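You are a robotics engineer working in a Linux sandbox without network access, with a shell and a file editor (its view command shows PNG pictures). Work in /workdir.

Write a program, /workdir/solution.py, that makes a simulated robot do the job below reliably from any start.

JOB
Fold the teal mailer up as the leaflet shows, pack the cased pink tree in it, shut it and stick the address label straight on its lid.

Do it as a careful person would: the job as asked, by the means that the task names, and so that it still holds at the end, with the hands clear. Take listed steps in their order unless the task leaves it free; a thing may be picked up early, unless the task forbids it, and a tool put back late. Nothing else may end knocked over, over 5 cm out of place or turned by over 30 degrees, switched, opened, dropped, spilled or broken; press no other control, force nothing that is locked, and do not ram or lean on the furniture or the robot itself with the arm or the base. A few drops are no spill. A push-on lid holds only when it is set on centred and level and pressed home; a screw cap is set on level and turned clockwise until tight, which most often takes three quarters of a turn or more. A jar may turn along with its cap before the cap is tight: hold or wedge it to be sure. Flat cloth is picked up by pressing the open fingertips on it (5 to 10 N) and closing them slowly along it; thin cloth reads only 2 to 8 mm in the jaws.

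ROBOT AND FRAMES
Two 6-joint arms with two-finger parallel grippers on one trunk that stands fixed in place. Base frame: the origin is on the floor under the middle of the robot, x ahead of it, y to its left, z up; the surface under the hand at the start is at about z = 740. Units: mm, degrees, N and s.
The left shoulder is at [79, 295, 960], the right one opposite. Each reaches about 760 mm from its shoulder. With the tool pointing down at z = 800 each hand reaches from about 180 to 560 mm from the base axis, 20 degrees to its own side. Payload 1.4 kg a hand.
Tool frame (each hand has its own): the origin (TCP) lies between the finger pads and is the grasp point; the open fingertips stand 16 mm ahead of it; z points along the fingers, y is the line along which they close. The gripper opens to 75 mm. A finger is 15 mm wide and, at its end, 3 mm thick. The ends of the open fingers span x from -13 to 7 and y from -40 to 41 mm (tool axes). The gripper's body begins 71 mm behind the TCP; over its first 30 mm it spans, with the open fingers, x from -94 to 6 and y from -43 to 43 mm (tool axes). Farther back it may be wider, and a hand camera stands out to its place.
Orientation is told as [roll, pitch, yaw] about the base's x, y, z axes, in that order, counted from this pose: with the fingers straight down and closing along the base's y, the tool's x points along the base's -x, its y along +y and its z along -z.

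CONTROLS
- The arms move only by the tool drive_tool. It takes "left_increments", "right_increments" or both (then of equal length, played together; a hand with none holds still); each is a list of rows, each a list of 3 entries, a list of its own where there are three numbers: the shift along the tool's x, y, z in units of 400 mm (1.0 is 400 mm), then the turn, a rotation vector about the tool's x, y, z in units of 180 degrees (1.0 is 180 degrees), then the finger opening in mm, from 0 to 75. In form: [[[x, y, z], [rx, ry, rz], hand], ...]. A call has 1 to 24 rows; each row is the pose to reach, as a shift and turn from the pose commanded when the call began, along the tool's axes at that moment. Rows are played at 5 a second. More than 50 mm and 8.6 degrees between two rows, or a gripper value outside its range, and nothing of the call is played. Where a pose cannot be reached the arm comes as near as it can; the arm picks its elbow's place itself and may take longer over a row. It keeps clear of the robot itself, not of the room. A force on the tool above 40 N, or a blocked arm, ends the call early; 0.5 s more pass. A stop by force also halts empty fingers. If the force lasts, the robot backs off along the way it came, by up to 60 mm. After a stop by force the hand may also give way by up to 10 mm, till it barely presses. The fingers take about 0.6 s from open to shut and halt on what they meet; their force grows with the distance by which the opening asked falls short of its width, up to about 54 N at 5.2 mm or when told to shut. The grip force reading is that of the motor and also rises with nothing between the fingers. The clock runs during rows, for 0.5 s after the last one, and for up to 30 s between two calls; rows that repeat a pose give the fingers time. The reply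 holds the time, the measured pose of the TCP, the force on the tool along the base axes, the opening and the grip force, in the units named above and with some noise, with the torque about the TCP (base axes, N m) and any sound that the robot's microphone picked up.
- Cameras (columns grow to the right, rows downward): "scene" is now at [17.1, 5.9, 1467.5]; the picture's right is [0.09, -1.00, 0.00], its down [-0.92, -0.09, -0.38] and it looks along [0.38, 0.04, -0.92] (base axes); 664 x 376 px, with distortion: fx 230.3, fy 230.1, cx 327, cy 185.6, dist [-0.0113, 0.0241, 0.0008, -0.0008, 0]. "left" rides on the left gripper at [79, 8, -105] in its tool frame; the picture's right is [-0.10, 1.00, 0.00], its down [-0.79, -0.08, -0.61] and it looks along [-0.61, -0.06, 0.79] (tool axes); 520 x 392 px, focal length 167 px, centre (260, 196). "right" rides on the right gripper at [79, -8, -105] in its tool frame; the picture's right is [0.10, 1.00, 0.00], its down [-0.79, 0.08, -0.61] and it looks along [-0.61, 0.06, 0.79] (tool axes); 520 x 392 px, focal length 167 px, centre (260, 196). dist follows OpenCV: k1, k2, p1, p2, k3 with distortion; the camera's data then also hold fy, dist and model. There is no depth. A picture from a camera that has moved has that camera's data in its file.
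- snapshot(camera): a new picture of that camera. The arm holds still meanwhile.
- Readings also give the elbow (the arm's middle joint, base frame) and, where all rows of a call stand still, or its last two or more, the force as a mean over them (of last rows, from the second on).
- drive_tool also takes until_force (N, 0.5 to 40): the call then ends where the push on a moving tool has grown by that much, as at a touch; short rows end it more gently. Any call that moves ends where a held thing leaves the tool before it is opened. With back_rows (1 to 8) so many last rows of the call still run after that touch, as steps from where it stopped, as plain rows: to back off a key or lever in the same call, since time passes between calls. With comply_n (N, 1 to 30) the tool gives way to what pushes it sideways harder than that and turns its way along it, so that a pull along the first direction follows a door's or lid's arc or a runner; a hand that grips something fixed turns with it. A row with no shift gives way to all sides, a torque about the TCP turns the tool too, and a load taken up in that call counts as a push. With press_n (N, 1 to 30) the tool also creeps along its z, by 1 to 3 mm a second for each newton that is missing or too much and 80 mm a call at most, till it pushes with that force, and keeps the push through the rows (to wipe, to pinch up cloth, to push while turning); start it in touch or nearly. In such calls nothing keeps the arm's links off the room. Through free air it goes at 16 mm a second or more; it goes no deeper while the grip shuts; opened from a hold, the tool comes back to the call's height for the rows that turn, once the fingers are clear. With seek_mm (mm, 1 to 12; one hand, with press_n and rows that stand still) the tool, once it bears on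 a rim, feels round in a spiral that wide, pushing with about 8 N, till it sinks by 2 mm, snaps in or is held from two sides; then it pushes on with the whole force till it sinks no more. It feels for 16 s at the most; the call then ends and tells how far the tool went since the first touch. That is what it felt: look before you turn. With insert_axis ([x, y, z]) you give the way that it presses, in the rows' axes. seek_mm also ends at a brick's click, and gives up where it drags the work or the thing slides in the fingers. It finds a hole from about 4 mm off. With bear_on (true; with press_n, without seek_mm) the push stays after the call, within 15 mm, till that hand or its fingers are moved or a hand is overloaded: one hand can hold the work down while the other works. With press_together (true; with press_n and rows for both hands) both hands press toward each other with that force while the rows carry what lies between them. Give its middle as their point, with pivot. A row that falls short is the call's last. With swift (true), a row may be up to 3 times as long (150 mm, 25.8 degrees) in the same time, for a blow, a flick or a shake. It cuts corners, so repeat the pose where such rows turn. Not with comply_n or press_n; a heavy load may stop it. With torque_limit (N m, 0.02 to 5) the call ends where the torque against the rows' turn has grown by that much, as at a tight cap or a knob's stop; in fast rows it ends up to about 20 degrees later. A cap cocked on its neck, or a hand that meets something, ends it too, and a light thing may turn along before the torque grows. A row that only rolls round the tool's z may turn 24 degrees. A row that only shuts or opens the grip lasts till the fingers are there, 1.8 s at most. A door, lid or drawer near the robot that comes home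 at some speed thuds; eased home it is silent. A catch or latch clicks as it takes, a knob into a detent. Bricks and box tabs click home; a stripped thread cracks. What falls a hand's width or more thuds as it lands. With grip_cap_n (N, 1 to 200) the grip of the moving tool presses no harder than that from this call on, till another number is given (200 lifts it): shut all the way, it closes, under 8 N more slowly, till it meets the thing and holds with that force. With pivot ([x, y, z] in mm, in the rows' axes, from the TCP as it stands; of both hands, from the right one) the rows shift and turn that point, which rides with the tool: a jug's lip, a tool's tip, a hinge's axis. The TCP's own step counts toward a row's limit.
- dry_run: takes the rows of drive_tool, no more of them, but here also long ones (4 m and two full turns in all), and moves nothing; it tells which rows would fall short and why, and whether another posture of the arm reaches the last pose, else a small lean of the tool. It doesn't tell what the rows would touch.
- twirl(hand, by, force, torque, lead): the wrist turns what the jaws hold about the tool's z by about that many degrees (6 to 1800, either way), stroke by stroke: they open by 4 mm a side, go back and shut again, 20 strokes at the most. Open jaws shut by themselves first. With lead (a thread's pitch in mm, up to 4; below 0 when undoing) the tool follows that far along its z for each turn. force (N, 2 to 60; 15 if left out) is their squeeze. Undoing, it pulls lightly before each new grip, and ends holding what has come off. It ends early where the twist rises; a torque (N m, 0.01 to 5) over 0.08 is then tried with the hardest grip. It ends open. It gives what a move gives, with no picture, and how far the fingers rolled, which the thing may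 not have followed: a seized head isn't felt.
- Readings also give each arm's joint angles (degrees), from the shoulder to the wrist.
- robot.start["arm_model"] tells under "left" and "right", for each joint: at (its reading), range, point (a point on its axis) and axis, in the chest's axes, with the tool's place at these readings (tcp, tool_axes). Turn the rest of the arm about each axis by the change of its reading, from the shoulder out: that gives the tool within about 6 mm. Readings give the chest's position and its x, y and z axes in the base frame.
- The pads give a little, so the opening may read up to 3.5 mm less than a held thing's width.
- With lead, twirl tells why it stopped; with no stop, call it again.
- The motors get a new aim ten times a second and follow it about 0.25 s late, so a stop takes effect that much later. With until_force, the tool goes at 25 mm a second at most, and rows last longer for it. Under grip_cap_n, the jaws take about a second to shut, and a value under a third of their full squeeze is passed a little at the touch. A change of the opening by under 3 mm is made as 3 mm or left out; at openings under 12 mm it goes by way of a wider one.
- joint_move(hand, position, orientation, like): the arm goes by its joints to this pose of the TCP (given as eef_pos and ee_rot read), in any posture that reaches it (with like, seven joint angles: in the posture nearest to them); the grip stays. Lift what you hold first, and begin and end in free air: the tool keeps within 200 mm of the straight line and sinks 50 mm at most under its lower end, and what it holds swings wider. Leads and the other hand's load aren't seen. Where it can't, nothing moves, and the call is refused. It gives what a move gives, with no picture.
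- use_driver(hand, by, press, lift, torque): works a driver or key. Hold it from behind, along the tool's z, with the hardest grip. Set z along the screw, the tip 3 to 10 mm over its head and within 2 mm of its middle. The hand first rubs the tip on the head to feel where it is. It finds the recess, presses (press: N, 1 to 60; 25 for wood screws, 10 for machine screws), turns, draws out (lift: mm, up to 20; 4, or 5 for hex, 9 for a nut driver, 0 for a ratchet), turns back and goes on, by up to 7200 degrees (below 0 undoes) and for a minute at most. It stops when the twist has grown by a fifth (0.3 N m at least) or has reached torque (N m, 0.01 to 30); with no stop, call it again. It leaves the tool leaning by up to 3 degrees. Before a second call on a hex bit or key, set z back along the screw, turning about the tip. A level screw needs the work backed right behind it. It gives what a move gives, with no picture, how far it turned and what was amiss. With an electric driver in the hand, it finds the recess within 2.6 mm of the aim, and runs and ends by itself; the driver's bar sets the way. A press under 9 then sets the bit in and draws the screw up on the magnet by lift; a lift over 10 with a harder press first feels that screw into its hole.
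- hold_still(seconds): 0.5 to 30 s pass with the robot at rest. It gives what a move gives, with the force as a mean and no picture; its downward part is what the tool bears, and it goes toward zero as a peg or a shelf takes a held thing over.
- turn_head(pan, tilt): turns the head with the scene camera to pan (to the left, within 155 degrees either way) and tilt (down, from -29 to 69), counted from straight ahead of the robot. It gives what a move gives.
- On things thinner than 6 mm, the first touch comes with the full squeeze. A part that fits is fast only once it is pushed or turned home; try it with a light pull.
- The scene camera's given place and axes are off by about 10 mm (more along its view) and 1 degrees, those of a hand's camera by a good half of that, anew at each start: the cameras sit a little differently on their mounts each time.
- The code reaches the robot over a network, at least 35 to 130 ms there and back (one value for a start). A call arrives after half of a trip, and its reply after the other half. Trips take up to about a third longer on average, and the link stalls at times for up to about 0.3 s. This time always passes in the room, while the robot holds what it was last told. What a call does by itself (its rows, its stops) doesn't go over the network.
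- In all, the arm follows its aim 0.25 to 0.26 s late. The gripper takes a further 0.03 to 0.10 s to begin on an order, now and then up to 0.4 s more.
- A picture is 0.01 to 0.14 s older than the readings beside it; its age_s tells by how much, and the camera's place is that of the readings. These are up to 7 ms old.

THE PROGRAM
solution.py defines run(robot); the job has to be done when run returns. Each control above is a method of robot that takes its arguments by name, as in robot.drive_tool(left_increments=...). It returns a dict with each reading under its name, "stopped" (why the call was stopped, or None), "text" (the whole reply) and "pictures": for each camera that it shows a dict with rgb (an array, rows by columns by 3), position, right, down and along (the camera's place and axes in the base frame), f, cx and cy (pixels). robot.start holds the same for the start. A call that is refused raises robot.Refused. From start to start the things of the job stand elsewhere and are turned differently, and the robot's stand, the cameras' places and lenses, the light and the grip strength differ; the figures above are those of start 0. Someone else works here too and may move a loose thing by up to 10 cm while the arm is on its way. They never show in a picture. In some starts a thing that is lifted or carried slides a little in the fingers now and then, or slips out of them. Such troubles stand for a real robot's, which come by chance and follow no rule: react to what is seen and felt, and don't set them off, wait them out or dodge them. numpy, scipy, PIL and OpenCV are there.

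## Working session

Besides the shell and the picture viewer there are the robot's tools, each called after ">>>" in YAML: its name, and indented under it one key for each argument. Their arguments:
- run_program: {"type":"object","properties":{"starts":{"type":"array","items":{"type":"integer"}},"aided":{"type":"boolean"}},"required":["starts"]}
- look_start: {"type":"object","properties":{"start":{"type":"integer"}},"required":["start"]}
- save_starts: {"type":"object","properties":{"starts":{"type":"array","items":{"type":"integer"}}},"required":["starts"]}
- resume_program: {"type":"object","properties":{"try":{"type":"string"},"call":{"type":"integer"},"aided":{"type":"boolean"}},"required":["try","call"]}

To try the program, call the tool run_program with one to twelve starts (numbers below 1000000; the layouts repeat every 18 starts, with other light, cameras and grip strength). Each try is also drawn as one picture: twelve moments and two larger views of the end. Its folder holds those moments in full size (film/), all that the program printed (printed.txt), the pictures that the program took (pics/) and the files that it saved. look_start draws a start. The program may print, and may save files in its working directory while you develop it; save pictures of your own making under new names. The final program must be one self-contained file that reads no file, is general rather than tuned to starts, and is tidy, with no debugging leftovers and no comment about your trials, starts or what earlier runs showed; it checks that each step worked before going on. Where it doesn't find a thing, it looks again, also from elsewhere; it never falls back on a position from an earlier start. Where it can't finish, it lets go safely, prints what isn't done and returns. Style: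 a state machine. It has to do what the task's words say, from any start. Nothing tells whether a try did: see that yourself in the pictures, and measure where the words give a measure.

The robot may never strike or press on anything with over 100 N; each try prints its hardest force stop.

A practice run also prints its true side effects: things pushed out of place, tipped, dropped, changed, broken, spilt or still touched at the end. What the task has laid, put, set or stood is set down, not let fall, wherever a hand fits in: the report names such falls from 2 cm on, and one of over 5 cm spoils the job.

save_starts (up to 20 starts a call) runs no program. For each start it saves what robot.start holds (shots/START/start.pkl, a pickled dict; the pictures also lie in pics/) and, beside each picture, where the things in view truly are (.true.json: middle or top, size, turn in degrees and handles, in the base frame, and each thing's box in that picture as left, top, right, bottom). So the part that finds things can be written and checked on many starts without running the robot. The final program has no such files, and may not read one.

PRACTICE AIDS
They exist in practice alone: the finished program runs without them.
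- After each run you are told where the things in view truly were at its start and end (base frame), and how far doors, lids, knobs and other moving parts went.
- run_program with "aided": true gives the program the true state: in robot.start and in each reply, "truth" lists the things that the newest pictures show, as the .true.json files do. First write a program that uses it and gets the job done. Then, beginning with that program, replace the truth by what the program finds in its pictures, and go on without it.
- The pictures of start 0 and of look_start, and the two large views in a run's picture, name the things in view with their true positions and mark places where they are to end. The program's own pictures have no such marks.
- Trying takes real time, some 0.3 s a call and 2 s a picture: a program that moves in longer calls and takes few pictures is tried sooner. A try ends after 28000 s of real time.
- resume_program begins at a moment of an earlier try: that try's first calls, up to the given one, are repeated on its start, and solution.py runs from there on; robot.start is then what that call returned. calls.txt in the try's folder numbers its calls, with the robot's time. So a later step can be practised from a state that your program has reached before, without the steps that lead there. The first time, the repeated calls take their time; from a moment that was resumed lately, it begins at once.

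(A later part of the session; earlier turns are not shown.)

```bash
cd /workdir; cat src/h_hands.py; cat src/b_mailer.py
```

```text
from g_paths import *

# ---------------------------------------------------------------------------
# Single actions of the hands
# ---------------------------------------------------------------------------

NOBODY = (np.array([[0, 0, 1e4]]), np.zeros(1))
LEVEL = np.array([1, 1, 0])
FOLLOWED = 0.8   # share of a dragging fingertip's way that the card follows


def bending(angles):
    """The share of a full bend's moment that a crease takes on its way from the first of these angles."""
    return (np.maximum(angles - angles[0], 0) / (140 - angles[0])) ** 0.7


class Hands(Body):
    def folds(self, side):
        """The crease angles, with that side named left."""
        return self.belief.folds[SAME_SIDE[side]]

    def park(self, hand):
        """Take a hand out of the way. There, in free air, it shows whether its command is still known."""
        pose = posed((320, 420 * SIDE[hand], 1000), -25 * SIDE[hand], -20)
        for _ in range(2):
            if norm((self.aim(hand) - pose)[:3, 3]) > 10:
                self.travel(hand, pose)
            if abs(self.arms[hand].goal - self.arms[hand].q).max() > 1.5:
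                self.arms[hand].adopt()

    def approach(self, plan, within=1.0):
        """Go to the first pose of a plan, and look from there to place the hand exactly."""
        self.travel(plan.hand, plan.poses[0], plan.path.gaps[0])
        if not self.look(plan.hand).good and not self.look('scene').good:
            raise Trouble('the mailer is not as it should be')
        self.arms[plan.hand].contact = plan.contact
        plan.refresh()
        self.settle(plan.hand, plan.poses[0], within)

    def follow(self, plan, first, last, gap=None, **options):
        gap = plan.path.gaps[first:last] if gap is None else gap
        return self.go(plan.hand, plan.poses[first:last], gap, **options)

    def bear(self, hand, newtons):
        self.go(hand, self.aim(hand), force=pressing(newtons), rest=1)

    def withdraw(self, hand, distance=30):
        self.go(hand, self.aim(hand) @ shift(0, 0, -distance))

    def hold(self, plan):
        """Hold the mailer, by a grip on its card or with the fingertips."""
        if np.ptp(plan.path.gaps):
            self.take_card(plan)
            self.follow(plan, 2, 3, gap=0, pace=8, turn=3)
            if 'front' in plan.path.touching:
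                self.belief.expect_fold('front', 90, 2)
        else:
            self.approach(plan, 4)
            self.follow(plan, 1, 2, pace=8)
        self.bear(plan.hand, plan.path.press)
        plan.place = self.tool(plan.hand)

    def leave(self, plan):
        """End a hold."""
        if np.ptp(plan.path.gaps):
            self.release(plan)
            if 'front' in plan.path.touching and not self.belief.locked[INDEX['front']]:
                self.belief.expect_fold('front', 85, 3)
        else:
            self.let_go(plan.hand)

    def back_off(self, hand):
        """Whatever a hand was doing at the card, take its push off, open it and draw it back."""
        arm = self.arms[hand]
        if self.clearance(hand, arm.q, arm.opening)[:2].min() < 15:
            with suppress(Trouble):
                self.go(hand, self.tool(hand), sliding=True)
                self.grip(hand, arm.opening + 24 * (arm.opening > 1), rest=2, grip_cap_n=200)
                self.go(hand, self.aim(hand) @ shift(0, 0, -45), sliding=True, pace=10)

    def lag(self, hand, direction):
        """How far the tool trails its aim along a direction, and the push that would make up for it."""
        arm = self.arms[hand]
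        lag = (apply(self.aim(hand), arm.contact) - apply(self.tool(hand), arm.contact)) @ direction
        lever = levers(hand, arm.q, apply(arm.measured, arm.contact)) @ direction
        return lag, lag / (1e3 * lever ** 2 @ (1 / STIFFNESS + np.radians(FLEX)))

    def braced(self, hand, poses, gap, force, holder, **options):
        """Move a tool. The hand on a holder's plan, if there is one, pushes back; where the mailer gives way
        all the same, the tool goes after it."""
        if not holder:
            return self.go(hand, poses, gap, force, sliding=True, **options)
        stroke, other = Stroke(self.drift(holder) @ poses, gap, force), holder.hand
        brace = Stroke(len(stroke.poses) * [self.aim(other)],
                       force=pressing(holder.path.press) - holder.path.lever * LEVEL * force)
        self.move({other: brace, hand: stroke}, sliding=True, **options)

    def drift(self, holder):
        """How the mailer has given way under the hand that holds it."""
        return shift(holder.path.lever * LEVEL * (apply(self.tool(holder.hand), PAD) - apply(holder.place, PAD)))

    def strive(self, hand, poses, gaps, pushes, limit=8.0, ways=None, holder=None, bias=0):
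        """Follow poses against about these forces along the way; push more or less as the tool trails or leads.
        Returns how far it trails at the end."""
        arm, extra = self.arms[hand], 0.0
        if ways is None:
            ways = unit(np.diff(apply(np.concatenate([[self.aim(hand)], poses]), arm.contact), axis=0))
        steps = list(zip(poses, np.broadcast_to(gaps, len(poses)), np.broadcast_to(pushes, len(poses)), ways))
        for i, (pose, gap, push, way) in enumerate(steps):
            for _ in range(4):
                force = np.clip(push + extra, -1, limit)
                self.braced(hand, pose, gap, force * way + bias, holder, pace=10, turn=4, rest=1)
                lag, missing = self.lag(hand, way)
                extra = np.clip(extra + 0.8 * missing, -1 - push, limit - push)
                if lag < (4.5 if i < len(steps) - 1 else 1.2) or force == limit:
                    break
        return lag

    def drag(self, plans, boxes):
        """Slide the mailer through these poses under a fingertip of each hand. The tips slip a little,
        so each part of the way begins with a look."""
        for plan in plans:
            self.hold(plan)
        for i, box in enumerate([*boxes, boxes[-1], boxes[-1]]):
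            start, strokes = self.belief.box, {}
            miss = spot(inv(start) @ box)
            tips = np.array([apply(self.tool(plan.hand), TIP) for plan in plans])
            for plan, way in zip(plans, (carry(box @ inv(start), tips) - tips) / FOLLOWED):
                pose = shift(way) @ nudge(vec(0, 0, 0, 0, 0, miss[2]), apply(self.aim(plan.hand), TIP))
                force = plan.path.press * (0.5 * way / max(norm(way), 8) - (0, 0, 1))
                strokes[plan.hand] = Stroke([self.aim(plan.hand), pose @ self.aim(plan.hand)], force=force)
            if (i >= len(boxes) and norm(miss * (1, 1, 2.5)) < 7
                    or not all(self.can_take(hand, s.poses[1], s.forces[1]) for hand, s in strokes.items())):
                break
            try:
                self.move(strokes, pace=10, turn=3, rest=1)
            finally:
                moved = tips + FOLLOWED * (np.array([apply(self.tool(plan.hand), TIP) for plan in plans]) - tips)
                turn = wrap(atand(*(moved[1] - moved[0])[1::-1]) - atand(*(tips[1] - tips[0])[1::-1]))
                self.belief.expect_box(shift(moved.mean(0)) @ spin(0, 0, turn) @ shift(-tips.mean(0)) @ start, 4, 2.5)
            if not self.look('scene').good and not self.look(*SIDE).good:
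                break
        for plan in plans:
            self.let_go(plan.hand)
        self.belief.expect_box(None, 2, 1)

    def let_go(self, hand, height=15):
        """Take the push off a fingertip where it is, and lift it."""
        here = self.tool(hand)
        self.go(hand, [here, shift(0, 0, height) @ here], rest=1)

    def take_card(self, plan):
        """Shut the fingers on the card at a plan's second pose."""
        self.approach(plan, 2)
        self.follow(plan, 1, 2, pace=10, rest=1)
        self.grip(plan.hand, 12, rest=0, grip_cap_n=45)
        self.grip(plan.hand, 0, rest=4)
        if not 1 < self.arms[plan.hand].opening < 9:
            raise Trouble('the fingers have missed the card')

    def release(self, plan):
        """Let go of the card, and draw the hand off it the way it came."""
        hand = plan.hand
        self.go(hand, self.tool(hand))
        self.grip(hand, plan.path.gaps[0], rest=2, grip_cap_n=200)
        self.go(hand, self.aim(hand) @ inv(plan.local[1]) @ plan.local[0])

    def steer(self, plan, boxes):
        """Slide the mailer through these poses by its front wall."""
        self.take_card(plan)
        hold = inv(self.belief.box) @ plan.poses[2]
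        self.go(plan.hand, boxes @ hold, pace=15, turn=4, rest=1)
        self.settle(plan.hand)
        self.belief.expect_box(boxes[-1], 4, 3)
        self.release(plan)

    def pinch(self, plan):
        """Crease a flat panel, so that its edge stands off the table. The jaws close with a small, steady force."""
        hand, arm, path = plan.hand, self.arms[plan.hand], plan.path
        shove = (self.belief.box @ MIRROR[plan.side])[:3, :3] @ path.shove
        across = np.sign(shove @ plan.poses[3, :3, 1]) * plan.poses[:, :3, 1]
        forces = pressing(path.press) + norm(shove) * across
        self.approach(plan, 9)
        self.settle(hand, plan.poses[1])
        self.follow(plan, 2, 3)
        self.bear(hand, path.press)
        self.grip(hand, path.gaps[-1], rest=4, grip_cap_n=7)
        self.braced(hand, plan.poses[3], None, forces[3], plan.holder)
        self.grip(hand, path.gaps[-1], rest=3, grip_cap_n=7 + 0.6 * norm(shove))
        for i in range(4, len(forces)):
            self.braced(hand, plan.poses[i], path.gaps[-1], forces[i], plan.holder, turn=2.5)
            if i < 7 and arm.opening < path.gaps[-1] + 1.5 and norm(shove) > 4:
                break
        else:
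            self.wait(3)
        self.braced(hand, self.tool(hand), None, (0, 0, 0), plan.holder)
        self.grip(hand, 75, rest=1, grip_cap_n=200)
        self.go(hand, [shift(0, 0, 10) @ self.tool(hand), plan.poses[0]])

    def roll(self, plan, stiffness=0):
        """Take a panel between the fingers, bend it over, bring it back to its rest and let go.
        The stiffness is the force that a full bend takes at the plan's point of contact."""
        hand, angles = plan.hand, plan.path.folds[:, plan.path.crease]
        top = angles.argmax() + 1
        self.take_card(plan)
        if stiffness:
            self.strive(hand, plan.poses[2:top], 0, stiffness * bending(angles[2:top]))
        else:
            self.follow(plan, 2, top, gap=0, force=pressing(plan.path.press), pace=15, turn=4)
        self.wait(10)
        self.follow(plan, top, -1, gap=0, pace=15, turn=4)
        self.grip(hand, plan.path.gaps[-1], grip_cap_n=200)
        self.follow(plan, -1, None)

    def poke(self, plan, stiffness, weight=0):
        """Push a panel round with a fingertip, lean on it with a weight if one is given, and ease it back."""
        holder, angles = plan.holder, plan.path.folds[:, plan.path.crease]
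        ways = self.tangents(plan, PANELS[plan.path.crease].name)
        self.approach(plan, 2)
        self.strive(plan.hand, plan.poses[1:], 0, stiffness * bending(angles[1:]), 2 * stiffness, ways[1:], holder)
        for share in (0.4, 1):
            if weight and self.lag(plan.hand, pressing(1))[0] > -8:
                self.follow(plan, -1, None, force=share * weight * unit(ways[-1] + pressing(1.3)), rest=2)
        self.wait(3)
        self.braced(plan.hand, plan.poses[angles > rest_angle(angles[-1]) - 15][::-1], 0, (0, 0, 0), holder, pace=10)
        self.withdraw(plan.hand, 35)

    def tangents(self, plan, crease):
        """For each stage, the way in which the end of a wall moves as it rises."""
        i = INDEX[crease]
        normals = np.array([folded(folds)[i, :3, 2] for folds in plan.path.folds])
        return normals @ (self.belief.box @ MIRROR[plan.side])[:3, :3].T

    def roll_top(self, plan):
        hand, ways = plan.hand, self.tangents(plan, 'left outer')
        self.approach(plan, 9)
        self.settle(hand, plan.poses[1])
        self.look(hand)
        self.follow(plan, 2, 5, pace=8, rest=1)
        self.follow(plan, 5, 6, gap=0, rest=3, grip_cap_n=200)
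        if not 1 < self.arms[hand].opening < 9:
            raise Trouble('the fingers have missed the side')
        self.follow(plan, 6, 10, gap=0, force=pressing(plan.path.press), pace=10, turn=4)
        self.wait(10)
        self.follow(plan, 10, 12, gap=0, pace=10, turn=4)
        self.strive(hand, plan.poses[12:15], 0, 1.5, 4, ways[12:15])
        self.follow(plan, 15, 16, gap=0, pace=10, turn=4)
        self.grip(hand, plan.path.gaps[-1])
        self.follow(plan, -1, None)

    def close_side(self, plan):
        """Tells if the tabs have clicked home."""
        hand, gaps, ways = plan.hand, plan.path.gaps, self.tangents(plan, 'left outer')
        inward, down, extra, clicks = ways[6], pressing(1), 0.0, self.clicks

        def reach(stage, gap, force, rest=2):
            self.braced(hand, plan.poses[stage], gap, force, plan.holder, pace=8, turn=4, rest=rest)

        self.approach(plan)
        self.follow(plan, 1, 3, pace=10, grip_cap_n=25)
        self.strive(hand, plan.poses[3:7], 75, 1.8, 4, ways[3:7], plan.holder)
        for i in (7, 8):
            reach(i, gaps[i], 1.2 * inward)
        for i, push in zip(range(9, 13), (1, 2, 2.5, 2.5)):
            for attempt in range(4):
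                gap = gaps[i - 1] if attempt == 0 and i > 9 else gaps[i]
                reach(i, gap, 0.8 * inward + (push + extra) * down)
                lag, missing = self.lag(hand, down)
                extra = np.clip(extra + 0.8 * missing, -push, 8)
                if lag < 3 and gap == gaps[i]:
                    break
            if lag > 14:
                raise Trouble('the side is jammed')
        for squeeze in (14, 10, 18):
            reach(13, 22, 2 * down)
            self.grip(hand, 0, rest=6, grip_cap_n=20)
            reach(14, 0, 0 * down, 4)
            if self.clicks == clicks and self.arms[hand].opening < 13:
                self.grip(hand, 0, rest=4, grip_cap_n=squeeze)
                reach(15, 0, 16 * down)
                reach(16, 0, 19 * down, 3)
            if self.clicks > clicks:
                break
            self.go(hand, self.tool(hand), 22, sliding=True)
        self.go(hand, self.tool(hand), sliding=True)
        gap = 24 if self.clicks > clicks else 66
        self.grip(hand, 24, rest=2, grip_cap_n=200)
        self.braced(hand, [plan.poses[15], plan.poses[17], shift(0, 0, gap) @ plan.poses[17]], (24, gap, gap),
                    (0, 0, 0), plan.holder, pace=10)
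        return self.clicks > clicks

    def press_home(self, plan):
        """Press ever harder on a side whose tabs stand in their slots; tells if they have clicked."""
        clicks = self.clicks
        self.approach(plan)
        self.follow(plan, 1, 2, pace=8, rest=1)
        for share in (0.3, 0.6, 0.8, 1):
            if self.clicks == clicks:
                self.bear(plan.hand, share * plan.path.press)
        self.let_go(plan.hand)
        return self.clicks > clicks

    def close_lid(self, plan):
        hand, gaps, ways = plan.hand, plan.path.gaps, self.tangents(plan, 'lid')
        inward = np.cross(ways, self.belief.box[:3, 1])
        self.approach(plan, 9)
        self.settle(hand, plan.poses[1])
        self.strive(hand, plan.poses[2:5], gaps[2:5], (2, 3.5, 4.5), 9, inward[2:5])
        for i, push in zip(range(5, 10), (3.5, 2.8, 2, 1.2, 0.8)):
            self.strive(hand, plan.poses[i:i + 1], gaps[i], 1.3, 5, ways[i:i + 1], bias=push * inward[i])
        for i in (10, 11):
            self.follow(plan, i, i + 1, force=2.5 * ways[i], sliding=True, pace=5, turn=4, rest=1)
        for share in (0.4, 1):
            self.follow(plan, 12, 13, force=pressing(share * plan.path.press), pace=5, rest=2)
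        self.wait(10)
        self.follow(plan, 12, 13, rest=1)
        self.follow(plan, 13, None, pace=5)
import cv2
from a_geom import *

# ---------------------------------------------------------------------------
# The mailer. Its frame lies on the table under the middle of its bottom, x toward the lid.
# ---------------------------------------------------------------------------

CARD, WALL = 2.6, 60.5   # thickness of the card, height of a finished side


class Panel:
    """A flat piece of card that turns about a crease on its parent; angles count from flat."""

    def __init__(self, name, parent, pivot, axis, outline, holes=()):
        self.name, self.parent = name, parent
        self.pivot, self.axis = np.array([*pivot, CARD / 2]), np.array([*axis, 0.0])
        self.rings = [np.array(ring, float) for ring in (outline, *holes)]
        hull = cv2.convexHull(self.rings[0].astype(np.float32))[:, 0].astype(float)
        step = unit(np.roll(hull, -1, 0) - hull)
        normal = np.c_[step[:, 1], -step[:, 0]]
        self.sides = np.c_[normal, 0 * hull[:, 0], -(normal * hull).sum(1)]
        self.planes = np.vstack([(0, 0, 1, -CARD), (0, 0, -1, 0), self.sides])
        self.corners = np.c_[hull, np.full(len(hull), CARD / 2)]


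def cut_blank():
    def both(half):
        return half + [(x, -y) for x, y in half[::-1]]

    def arc(x, y, r, angles):
        return [(x + r * cosd(a), y + r * sind(a)) for a in angles]

    slots = [[(a * 18.6, b * 78.2), (a * 43.3, b * 78.2), (a * 43.3, b * 82.9), (a * 18.6, b * 82.9)]
             for a in (1, -1) for b in (1, -1)]
    notch, round_end = arc(-116.6, 0, 11, (15, 40, 65, 90)), arc(265.5, 54, 17, (90, 67, 45, 22, 0))
    panels = [
        Panel('bottom', None, (0, 0), (0, 0), both([(-59, 88), (59, 88)]), slots),
        Panel('front', 'bottom', (-59, 0), (0, 1), both(notch + [(-116.6, 84.7), (-59, 84.7)])),
        Panel('back', 'bottom', (59, 0), (0, -1), both([(59, 84.7), (117, 84.7)])),
        Panel('lid', 'back', (117, 0), (0, -1), both([(117, 76.5), (231.5, 76.5)])),
        Panel('tuck', 'lid', (231.5, 0), (0, -1), both([(231.5, 71)] + round_end))]
    ear = [(61.9, 84.7), (61.9, 134), (65.5, 138.1), (98, 138.1), (107.8, 123), (111.8, 112), (114.5, 84.7)]
    wing = [(119, 76.5), (121.7, 87.5), (126.3, 95), (131.5, 100.8), (168, 124.9), (207.6, 124.7), (224.6, 76.5)]
    for side, s in SIDE.items():
        for name, parent, crease, outline in (
                ('front ear', 'front', 84.7, [(-x, y) for x, y in ear]),
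                ('back ear', 'back', 84.7, ear),
                ('outer', 'bottom', 88.2, [(-59.2, 88), (-59.2, 145.5), (59.2, 145.5), (59.2, 88)]),
                ('top', f'{side} outer', 146.1, [(-55.3, 145.5), (-55.3, 152.5), (55.3, 152.5), (55.3, 145.5)]),
                ('inner', f'{side} top', 153, [(-55.3, 152.5), (-52.5, 208.5), (52.5, 208.5), (55.3, 152.5)]),
                ('wing', 'lid', 76.5, wing)):
            panels.append(Panel(f'{side} {name}', parent, (0, s * crease), (s, 0),
                                [(x, s * y) for x, y in outline]))
    return panels


PANELS = cut_blank()
INDEX = {panel.name: i for i, panel in enumerate(PANELS)}
RIDES_ON = np.eye(len(PANELS), dtype=bool)
for _i, _panel in enumerate(PANELS[1:], 1):
    RIDES_ON[_i] |= RIDES_ON[INDEX[_panel.parent]]


def folded(folds):
    """Poses of all panels, each from its place in the flat blank, for these crease angles."""
    own = (shift([p.pivot for p in PANELS]) @ spin(np.array([p.axis for p in PANELS]) * folds[:, None])
           @ shift([-p.pivot for p in PANELS]))
    for i, panel in enumerate(PANELS[1:], 1):
        own[i] = own[INDEX[panel.parent]] @ own[i]
    return own


def card_distance(frames, points, panels=PANELS):
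    """Distance from points to each panel, the panels first."""
    result = []
    for panel in panels:
        M = frames[INDEX[panel.name]]
        local = (points - M[:3, 3]).reshape(-1, 3) @ M[:3, :3]
        beside = beyond(panel.sides, local)
        above = abs(local[..., 2] - CARD / 2) - CARD / 2
        result.append(np.hypot(np.maximum(beside, 0), np.maximum(above, 0)))
    return np.reshape(result, (len(panels), *points.shape[:-1]))


def rim_samples(step=3.0):
    """Points along the rims of the panels, with their outward normals, panels and rings."""
    rows = []
    for i, panel in enumerate(PANELS):
        for r, ring in enumerate(panel.rings):
            ends = np.roll(ring, -1, 0)
            outward = np.sign((ring[:, 0] * ends[:, 1] - ring[:, 1] * ends[:, 0]).sum()) * (-1 if r else 1)
            for a, b in zip(ring, ends):
                length, t = norm(b - a), unit(b - a)
                count = max(1, int((length - 2) / step))
                for d in (np.arange(count) + 0.5) / count * max(length - 2, 0) + min(1, length / 2):
                    rows.append((*(a + t * d), 0, outward * t[1], -outward * t[0], 0, i, r))
    rows = np.array(rows)
    return rows[:, :3], rows[:, 3:6], rows[:, 6].astype(int), rows[:, 7] > 0


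RIM, RIM_NORMAL, RIM_PANEL, RIM_IN_SLOT = rim_samples()
RIM_ON_CREASE = (card_distance(folded(np.zeros(len(PANELS))), RIM + 0.9 * RIM_NORMAL) == 0).any(0)
```

```bash
cd /workdir; cat src/j_mover.py; cat src/i_case.py; cat src/k_label.py
```

```text
from itertools import chain
from h_hands import *

# ---------------------------------------------------------------------------
# Bringing the mailer to where the hands can work on it
# ---------------------------------------------------------------------------

SPACING = np.array([20.0, 20.0, 10.0])
LATTICE = (np.arange(240, 521, SPACING[0]), np.arange(-160, 321, SPACING[1]), np.arange(-180, 180, SPACING[2]))
SPOTS = grid(*LATTICE)
BOXES = on_table(*SPOTS.T)
EFFORT = np.array([1, 1, 2.5])   # mm of a fingertip's way for a mm or a degree of the mailer's
DRAG_POINTS = np.array([(0, 115, CARD), (0, -115, CARD), (-25, 0, CARD), (175, 50, CARD), (175, -50, CARD)])


def difference(spots, start):
    d = spots - start
    return vec(d[..., 0], d[..., 1], wrap(d[..., 2]))


def lattice_links():
    """Pairs of neighbouring spots."""
    index = np.arange(len(SPOTS)).reshape([len(axis) for axis in LATTICE])
    pairs = np.vstack([np.c_[index.ravel(), np.roll(index, step, (0, 1, 2)).ravel()]
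                       for step in grid(*3 * [(-1, 0, 1)]).astype(int) if step.any()])
    return pairs[(abs(difference(SPOTS[pairs[:, 0]], SPOTS[pairs[:, 1]])) <= SPACING).all(1)]


LINKS = lattice_links()


class Option:
    """One way to share a job out: a path for one hand, and paths on which the other could hold the mailer."""

    def __init__(self, hand, side, path, folds, holds=()):
        self.hand, self.side, self.path = hand, side, path
        mirror = SAME_SIDE[OTHER[hand]]
        passing = path.folds[1::2, SAME_SIDE[side]][:, mirror]
        self.holds = [hold for make in holds if (hold := make(folds[mirror], passing))]

    def leeway(self, body, boxes):
        room, other = self.path.leeway(body, self.hand, self.side, boxes), OTHER[self.hand]
        held = np.full(len(boxes), 0.0 if self.holds else 12.0)
        for hold in self.holds:
            short = held < np.minimum(room, 5)
            held[short] = np.maximum(held[short], hold.leeway(body, other, other, boxes[short]))
        return np.minimum(room, held)


class Mover(Hands):
    def overview(self):
        """A picture of the scene with both hands out of the way, and its camera's pose."""
        for hand in SIDE:
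            self.park(hand)
        view = self.snapshot('scene')
        return view, self.camera('scene', view)

    def review(self, guesses=()):
        """Look at the mailer, and search the table if it is not where it should be."""
        view, camera = self.overview()
        views = {'scene': view, **{hand: self.snapshot(hand) for hand in SIDE}}
        if not self.look(guesses=guesses, views=views).good:
            found = find_mailer(view, camera, self.belief.folds, self.both_arms(), spot(self.belief.box), 60)
            self.belief.expect_box(found, 8, 4)
            if not self.look(guesses=guesses, views=views).good:
                raise Trouble('the mailer is not to be made out')

    def free_round(self, boxes, folds):
        """How far the mailer at these poses is from other things, or from tipping off the table."""
        points = apply(folded(folds)[RIM_PANEL[::5]], RIM[::5])
        support = carry(boxes, grid((-25, 25), (-60, 60), [0]))[..., 0].min(-1) - self.room.edge
        things = [self.room.obstacles(carry(part, points)).min(-1) for part in np.array_split(boxes, 1 + len(boxes) // 2000)]
        return np.minimum(np.concatenate(things), support)

    def routes(self):
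        """Room round the mailer at each spot, the cost of getting there, and the spot before."""
        free = self.free_round(BOXES, self.belief.folds)
        toll = 1 + 4 * np.exp(-np.maximum(free, -12) / 8) + 1e3 * (free < -8)
        near = norm(difference(SPOTS, spot(self.belief.box)) * EFFORT)
        first = np.flatnonzero(near < near.min() + 20)
        lengths = np.r_[norm(difference(*SPOTS[LINKS.T]) * EFFORT), near[first] + 1]
        sources, targets = np.r_[LINKS[:, 0], 0 * first + len(SPOTS)], np.r_[LINKS[:, 1], first]
        graph = csr_array((lengths * toll[targets], (sources, targets)), 2 * (len(SPOTS) + 1,))
        cost, before = csgraph.dijkstra(graph, indices=len(SPOTS), return_predecessors=True)
        return free, cost[:-1], before

    def route(self, goal, before):
        """Poses from the present one to a spot, smoothed and evenly spaced."""
        steps = [goal]
        while before[steps[0]] < len(SPOTS):
            steps.insert(0, before[steps[0]])
        spots = np.vstack([spot(self.belief.box), SPOTS[steps]])
        spots[:, 2] = np.unwrap(spots[:, 2], period=360)
        spots[1:-1] = (spots[:-2] + 2 * spots[1:-1] + spots[2:]) / 4
        way = np.r_[0, np.cumsum(norm(np.diff(spots, axis=0) * EFFORT))]
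        marks = np.linspace(0, way[-1], int(way[-1] / 35) + 2)
        return on_table(*[np.interp(marks, way, column) for column in spots.T])

    def drag_plans(self, boxes):
        """Plans for a fingertip of each hand on the flat card, well apart, or None."""
        folds, stages = self.belief.folds, np.array([blend(boxes[0], box, 1 / FOLLOWED) for box in (boxes[0], *boxes)])
        tips = carry(boxes, DRAG_POINTS)
        flat = (abs(DRAG_POINTS[:, 0]) < 59) | (self.belief.fold('back') < 4)
        usable = np.flatnonzero(flat & (tips[..., 0].min(0) > self.room.edge + 15))
        awkward = abs(tips[..., 0] - 400).max(0)
        pairs = [(a, b) for a in usable for b in usable if (tips[:, a, 1] - tips[:, b, 1]).min() > 50]
        pairs.sort(key=lambda p: awkward[list(p)].sum() - 1.5 * norm(DRAG_POINTS[p[0]] - DRAG_POINTS[p[1]]))
        for pair in pairs[:4]:
            plans, others = [], NOBODY
            for hand, point in zip(SIDE, DRAG_POINTS[list(pair)]):
                path = hold_path(folds, [point], ('bottom', 'lid', 'left outer', 'right outer'), 7, 42, len(boxes))
                plans.append(Plan(self, hand, 'left', path, stages, others))
                if plans[-1].slack < 0:
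                    break
                others = plans[-1].balls()
            else:
                return plans

    def steer_plan(self, boxes):
        plans = [Plan(self, hand, hand, handle_path(self.folds(hand), len(boxes)), np.concatenate([boxes[:1], boxes]),
                      self.balls(OTHER[hand])) for hand in SIDE]
        return min((plan for plan in plans if plan.slack >= 0), key=lambda plan: plan.cost, default=None)

    def advance(self, boxes):
        """Move the mailer along as much of a route as the hands can follow in one go; tells if that was all of it."""
        upright = self.belief.fold('front') > 60
        for count in range(min(len(boxes), 12 if upright else 5), 1, -1):
            plans = (self.steer_plan if upright else self.drag_plans)(boxes[:count])
            if plans:
                (self.steer if upright else self.drag)(plans, boxes[1:count])
                return count == len(boxes)
        raise Trouble('no hand can move the mailer')

    def bring(self, goal):
        """Move the mailer to a spot of the lattice, or as near as a few goes bring it."""
        for _ in range(9):
            arrived = self.advance(self.route(goal, self.routes()[2]))
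            self.review()
            if arrived and norm(difference(SPOTS[goal], spot(self.belief.box)) * EFFORT) < 18:
                return

    def cast(self, options, box, tolerance):
        """A plan for the working hand, with one for its holder where the option asks for it, or None."""
        plans = [(Plan(self, option.hand, option.side, option.path, box,
                       NOBODY if option.holds else self.balls(OTHER[option.hand])), option) for option in options]
        for plan, option in sorted(plans, key=lambda pair: pair[0].cost):
            if plan.slack < tolerance:
                continue
            if not option.holds:
                return plan
            hand, worker = OTHER[plan.hand], tuple(np.concatenate(part) for part in zip(*plan.balls()))
            for path in option.holds:
                plan.holder = Plan(self, hand, hand, path, box, (len(path.gaps) - 1) * [NOBODY] + [worker])
                if plan.holder.slack >= tolerance:
                    return plan

    def best_spot(self, options, later):
        """A spot that suits these options, and as many of the jobs that follow as can share it."""
        free, cost, _ = self.routes()
        spots = np.flatnonzero((free > 8) & (cost < 5e3) & (abs(SPOTS[:, 2]) <= 60))
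        rooms = [np.full(len(SPOTS), 99.0)]
        for job in chain([options], later):
            room = np.full(len(SPOTS), -99.0)
            room[spots] = np.max([option.leeway(self, BOXES[spots]) for option in job], 0)
            spots = spots[room[spots] > 1]
            if not len(spots):
                break
            rooms.append(np.minimum(rooms[-1], room))
        merit = np.sum([np.where(room > 1, 6 + np.minimum(room, 12) / len(rooms), 0) for room in rooms[1:]], 0) - cost / 60
        merit[(rooms[1:] or [0 * cost])[0] <= 1] = -np.inf
        for tolerance in (0, -2):
            left = merit.copy()
            for _ in range(12):
                goal = left.argmax()
                if left[goal] > -np.inf and self.cast(options, BOXES[goal], tolerance):
                    return goal
                left[norm(difference(SPOTS, SPOTS[goal]) * EFFORT) < 40] = -np.inf
        raise Trouble('there is no place where the hands can do it')

    def arrange(self, options, later=()):
        """A plan for a job; the mailer is first moved if it does not lie well for any of the options."""
        for tolerance in (-0.5, -2, -2.5):
            plan = self.cast(options(), self.belief.box, tolerance)
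            if plan:
                return plan
            self.bring(self.best_spot(options(), later))
        raise Trouble('the mailer does not come to lie where the hands can do it')
from j_mover import *

# ---------------------------------------------------------------------------
# Fetching things, and moving the tree's case
# ---------------------------------------------------------------------------

CASE_BALLS = np.c_[grid((-35, -12, 12, 35), (-10, 10), (18, 24)), np.full(16, 18)]
WORK_CENTRE = np.array([380, 50])


class CaseHandler(Mover):
    def see(self, name, camera):
        view = self.snapshot(camera)
        return FINDERS[name](view, self.camera(camera, view))

    def seek(self, name):
        """Find a thing with the scene camera, or else from above with the hands; tells if it was found."""
        pose = FINDERS[name](*self.overview())
        for hand, s in SIDE.items():
            for x, y in ((520, 300), (480, 120), (380, 400)):
                if pose is None:
                    with suppress(Trouble):
                        self.travel(hand, posed((x, s * y, 930), pitch=-25), 75)
                        pose = self.see(name, hand)
            self.park(hand)
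        setattr(self.room, name, pose)
        return pose is not None

    def errand(self, name, make):
        """The best plan to fetch a thing along the path that `make` gives for its pose, or None."""
        box = self.belief.box
        with self.room.without(name) as pose:
            path = make(self.belief.folds, inv(box) @ pose)
            return self.cast([Option(hand, 'left', path, self.belief.folds) for hand in SIDE], box, -2)

    def deliveries(self, name, make, count, folds):
        """Options for the end of an errand, by those ways on which its first `count` stages can be done."""
        box, options = self.belief.box, []
        with self.room.without(name) as pose:
            path = make(folds, inv(box) @ pose)
            for hand in SIDE:
                taking, leaving = path.part(slice(count)), path.part(slice(count, None))
                leaving.slack[:, Plan(self, hand, 'left', taking, box, NOBODY).slacks < -1] = -99
                options.append(Option(hand, 'left', leaving, folds))
        return options

    def case_plan(self, target):
        return self.errand('tree', lambda folds, origin: case_path(folds, origin, inv(self.belief.box) @ target))

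    def remoteness(self, places):
        """How far the case at these poses is from where the work is done."""
        return norm(carry(places, outline(54, 30, 20, 5))[..., :2] - WORK_CENTRE).min(-1)

    def lay_bys(self):
        """Free places for the case, those farthest from the work first."""
        places = on_table(*grid(np.arange(self.room.edge + 45, 680, 15), np.arange(100, 520, 15), np.arange(0, 180, 15)).T)
        rim = carry(places, np.vstack([outline(54, 30, 20, 5), outline(22, 48, 20, 3)]))
        card = card_distance(self.belief.box @ folded(self.belief.folds), rim).min(0)
        with self.room.without('tree'):
            free = np.minimum(self.room.obstacles(rim), card - 10).min(1)
        order = np.argsort(-np.minimum(self.remoteness(places), 380) - np.minimum(free, 40))
        order = order[(free[order] > 12) & (rim[order, :, 0].min(1) > self.room.edge + 12)]
        holds = places[order, None] @ posed((0, 0, 25), *choices((0, 180), (-30, 0, 30)), at=PAD)
        return places[order[joint_margin(self.belief.joints('left', holds)).max(1) > 8]]

    def move_case(self, target):
        """Pick the case up where it is seen to lie, and set it down at a pose."""
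        for _ in range(5):
            plan, believed = self.case_plan(target), self.room.tree
            if plan is None:
                raise Trouble('no hand can move the case')
            hand, arm = plan.hand, self.arms[plan.hand]
            self.park(OTHER[hand])
            self.travel(hand, plan.poses[0], 75)
            self.settle(hand)
            self.room.tree = self.see('tree', hand)
            if self.room.tree is None:
                raise Trouble('the case is not where it was')
            if norm(spot(inv(believed) @ self.room.tree)) < 8:
                break
        grasp, put = self.room.tree @ inv(believed) @ plan.poses[1], plan.poses[2]
        self.go(hand, [grasp @ shift(0, 0, -45), grasp], pace=12, rest=1)
        self.grip(hand, 0, rest=6, grip_cap_n=18)
        if not 35 < arm.opening < 60:
            raise Trouble('the fingers have missed the case')
        self.room.tree, arm.held = None, np.c_[carry(inv(put) @ target, CASE_BALLS[:, :3]), CASE_BALLS[:, 3]]
        try:
            self.go(hand, shift(0, 0, 20) @ grasp, pace=10)
            self.set_down(hand, put)
        except Trouble:
            if arm.opening > 35:
                self.set_down(hand, grasp)
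            raise
        finally:
            arm.held = arm.held[:0]
        self.room.tree = target

    def set_down(self, hand, pose):
        self.travel(hand, shift(0, 0, 20) @ pose)
        self.settle(hand, shift(0, 0, 8) @ pose)
        self.go(hand, pose, force=pressing(2), pace=5, rest=1)
        self.go(hand, self.tool(hand))
        self.grip(hand, 63, rest=3, grip_cap_n=200)
        self.go(hand, shift(0, 0, 75) @ pose)
from i_case import *

# ---------------------------------------------------------------------------
# The address label
# ---------------------------------------------------------------------------

STUCK = shift(2, -15, WALL)   # the label on the lid, where the leaflet draws it
NIP = -27.0                   # the fingertips hold the label up to here, from its middle
FREE = LABEL[0] / 2 - NIP
DROOP = 5


def label_path(folds, feeder):
    """The fingers nip the end that overhangs the feeder, one above and one below. On the lid the free end
    touches first; the hand swings down round it, and then draws its lower finger out."""
    flip, pitch, slant, slope = choices((1, -1), (-30, -15, 0, 15, 30), (25, 33, 41, 50, 58), (28, 36, 45))

    def nip(x, z, tilt, above=0):
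        return posed(vec(x, 0, z), 90 * flip, pitch, -flip * (90 - tilt)) @ shift(0, flip * above, 0)

    def swing(angle, height=0):
        return STUCK @ nip(NIP + FREE * (1 - cosd(angle)), FREE * sind(angle) + height, slope)

    origin, steep = feeder @ shift(0, 0, LABEL_HEIGHT), slope + DROOP
    return Path([(origin @ nip(NIP - back, z, slant), gap, folds) for back, z, gap in ((40, 6, 26), (0, 0, 26), (25, 75, 0))]
                + [(pose, 0, folds) for pose in (swing(steep, 45), swing(steep, 5), swing(steep),
                                                 swing(steep * 2 / 3), swing(steep / 3), swing(4))]
                + [(STUCK @ nip(NIP - back, z, slope, 6), 12, folds) for back, z in ((0, 5), (28, 4), (45, 25))],
                ('lid', 'front', 'tuck'), bias=slant / 15 + slope / 15 + abs(pitch) / 30)


def dab_path(folds):
    """Two fingertips press the label down, bit by bit from its far end."""
    yaw, pitch = choices((0, 180), np.arange(-45, 46, 9))
    return Path([(STUCK @ posed((x, 0, z), yaw, pitch), 28, folds) for x in np.linspace(35, -35, 6) for z in (12, 0)],
                ['lid'], bias=abs(pitch) / 15, press=7)


class Labeller(CaseHandler):
    def see_label(self):
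        """Look at the feeder from above; gives the pose of the label on it, or None."""
        hand = HAND[np.sign(self.room.feeder[1, 3])]
        views = self.room.feeder @ posed((-10, 0, 135), *choices(range(-90, 91, 15), (-20, 0, 20)))
        self.travel(hand, views[joint_margin(self.belief.joints(hand, views)).argmax()], 75)
        view = self.snapshot(hand)
        near = spot(self.room.feeder) + grid(*2 * [np.arange(-40, 41, 8)], np.arange(-20, 21, 10))
        tints, camera = Tints(view), self.camera(hand, view)
        found = FEEDER.find(tints, camera, near)
        return None if found is None else LABEL_ON_FEEDER.find(tints, camera, spot(found)[None], (4, 4, 4))

    def take_label(self, plan):
        hand = plan.hand
        self.travel(hand, plan.poses[0], plan.path.gaps[0])
        self.settle(hand)
        self.follow(plan, 1, 2, pace=6, rest=1)
        self.grip(hand, 0, rest=4, grip_cap_n=20)
        self.follow(plan, 2, 3, sliding=True, pace=5)

    def lay_label(self, plan):
        hand, other = plan.hand, OTHER[plan.hand]
        self.travel(hand, plan.poses[3])
        self.look(hand)
        self.settle(hand, plan.poses[4])
        self.follow(plan, 5, 9, pace=4, rest=1)
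        path = hold_path(self.belief.folds, apply(STUCK, grid((10, 22), [0], [0])), ['lid'], press=6)
        pin = Plan(self, other, 'left', path, self.belief.box, tuple(np.concatenate(part) for part in zip(*plan.balls()[8:])))
        if pin.slack > -2:
            self.hold(pin)
        self.follow(plan, 9, 10, sliding=True, rest=2, grip_cap_n=200)
        for i in (10, 11):
            self.follow(plan, i, i + 1, sliding=True, pace=4, rest=1)
        self.park(hand)
        if pin.slack > -2:
            self.leave(pin)
        self.park(other)

    def dab(self, plan):
        self.approach(plan)
        for up, down in zip(plan.poses[::2], plan.poses[1::2]):
            self.go(plan.hand, [up, down, down], force=np.outer((0, 0, 1), pressing(plan.path.press)), pace=8, rest=2)
            self.go(plan.hand, [down, up], pace=8)
        self.withdraw(plan.hand)
```

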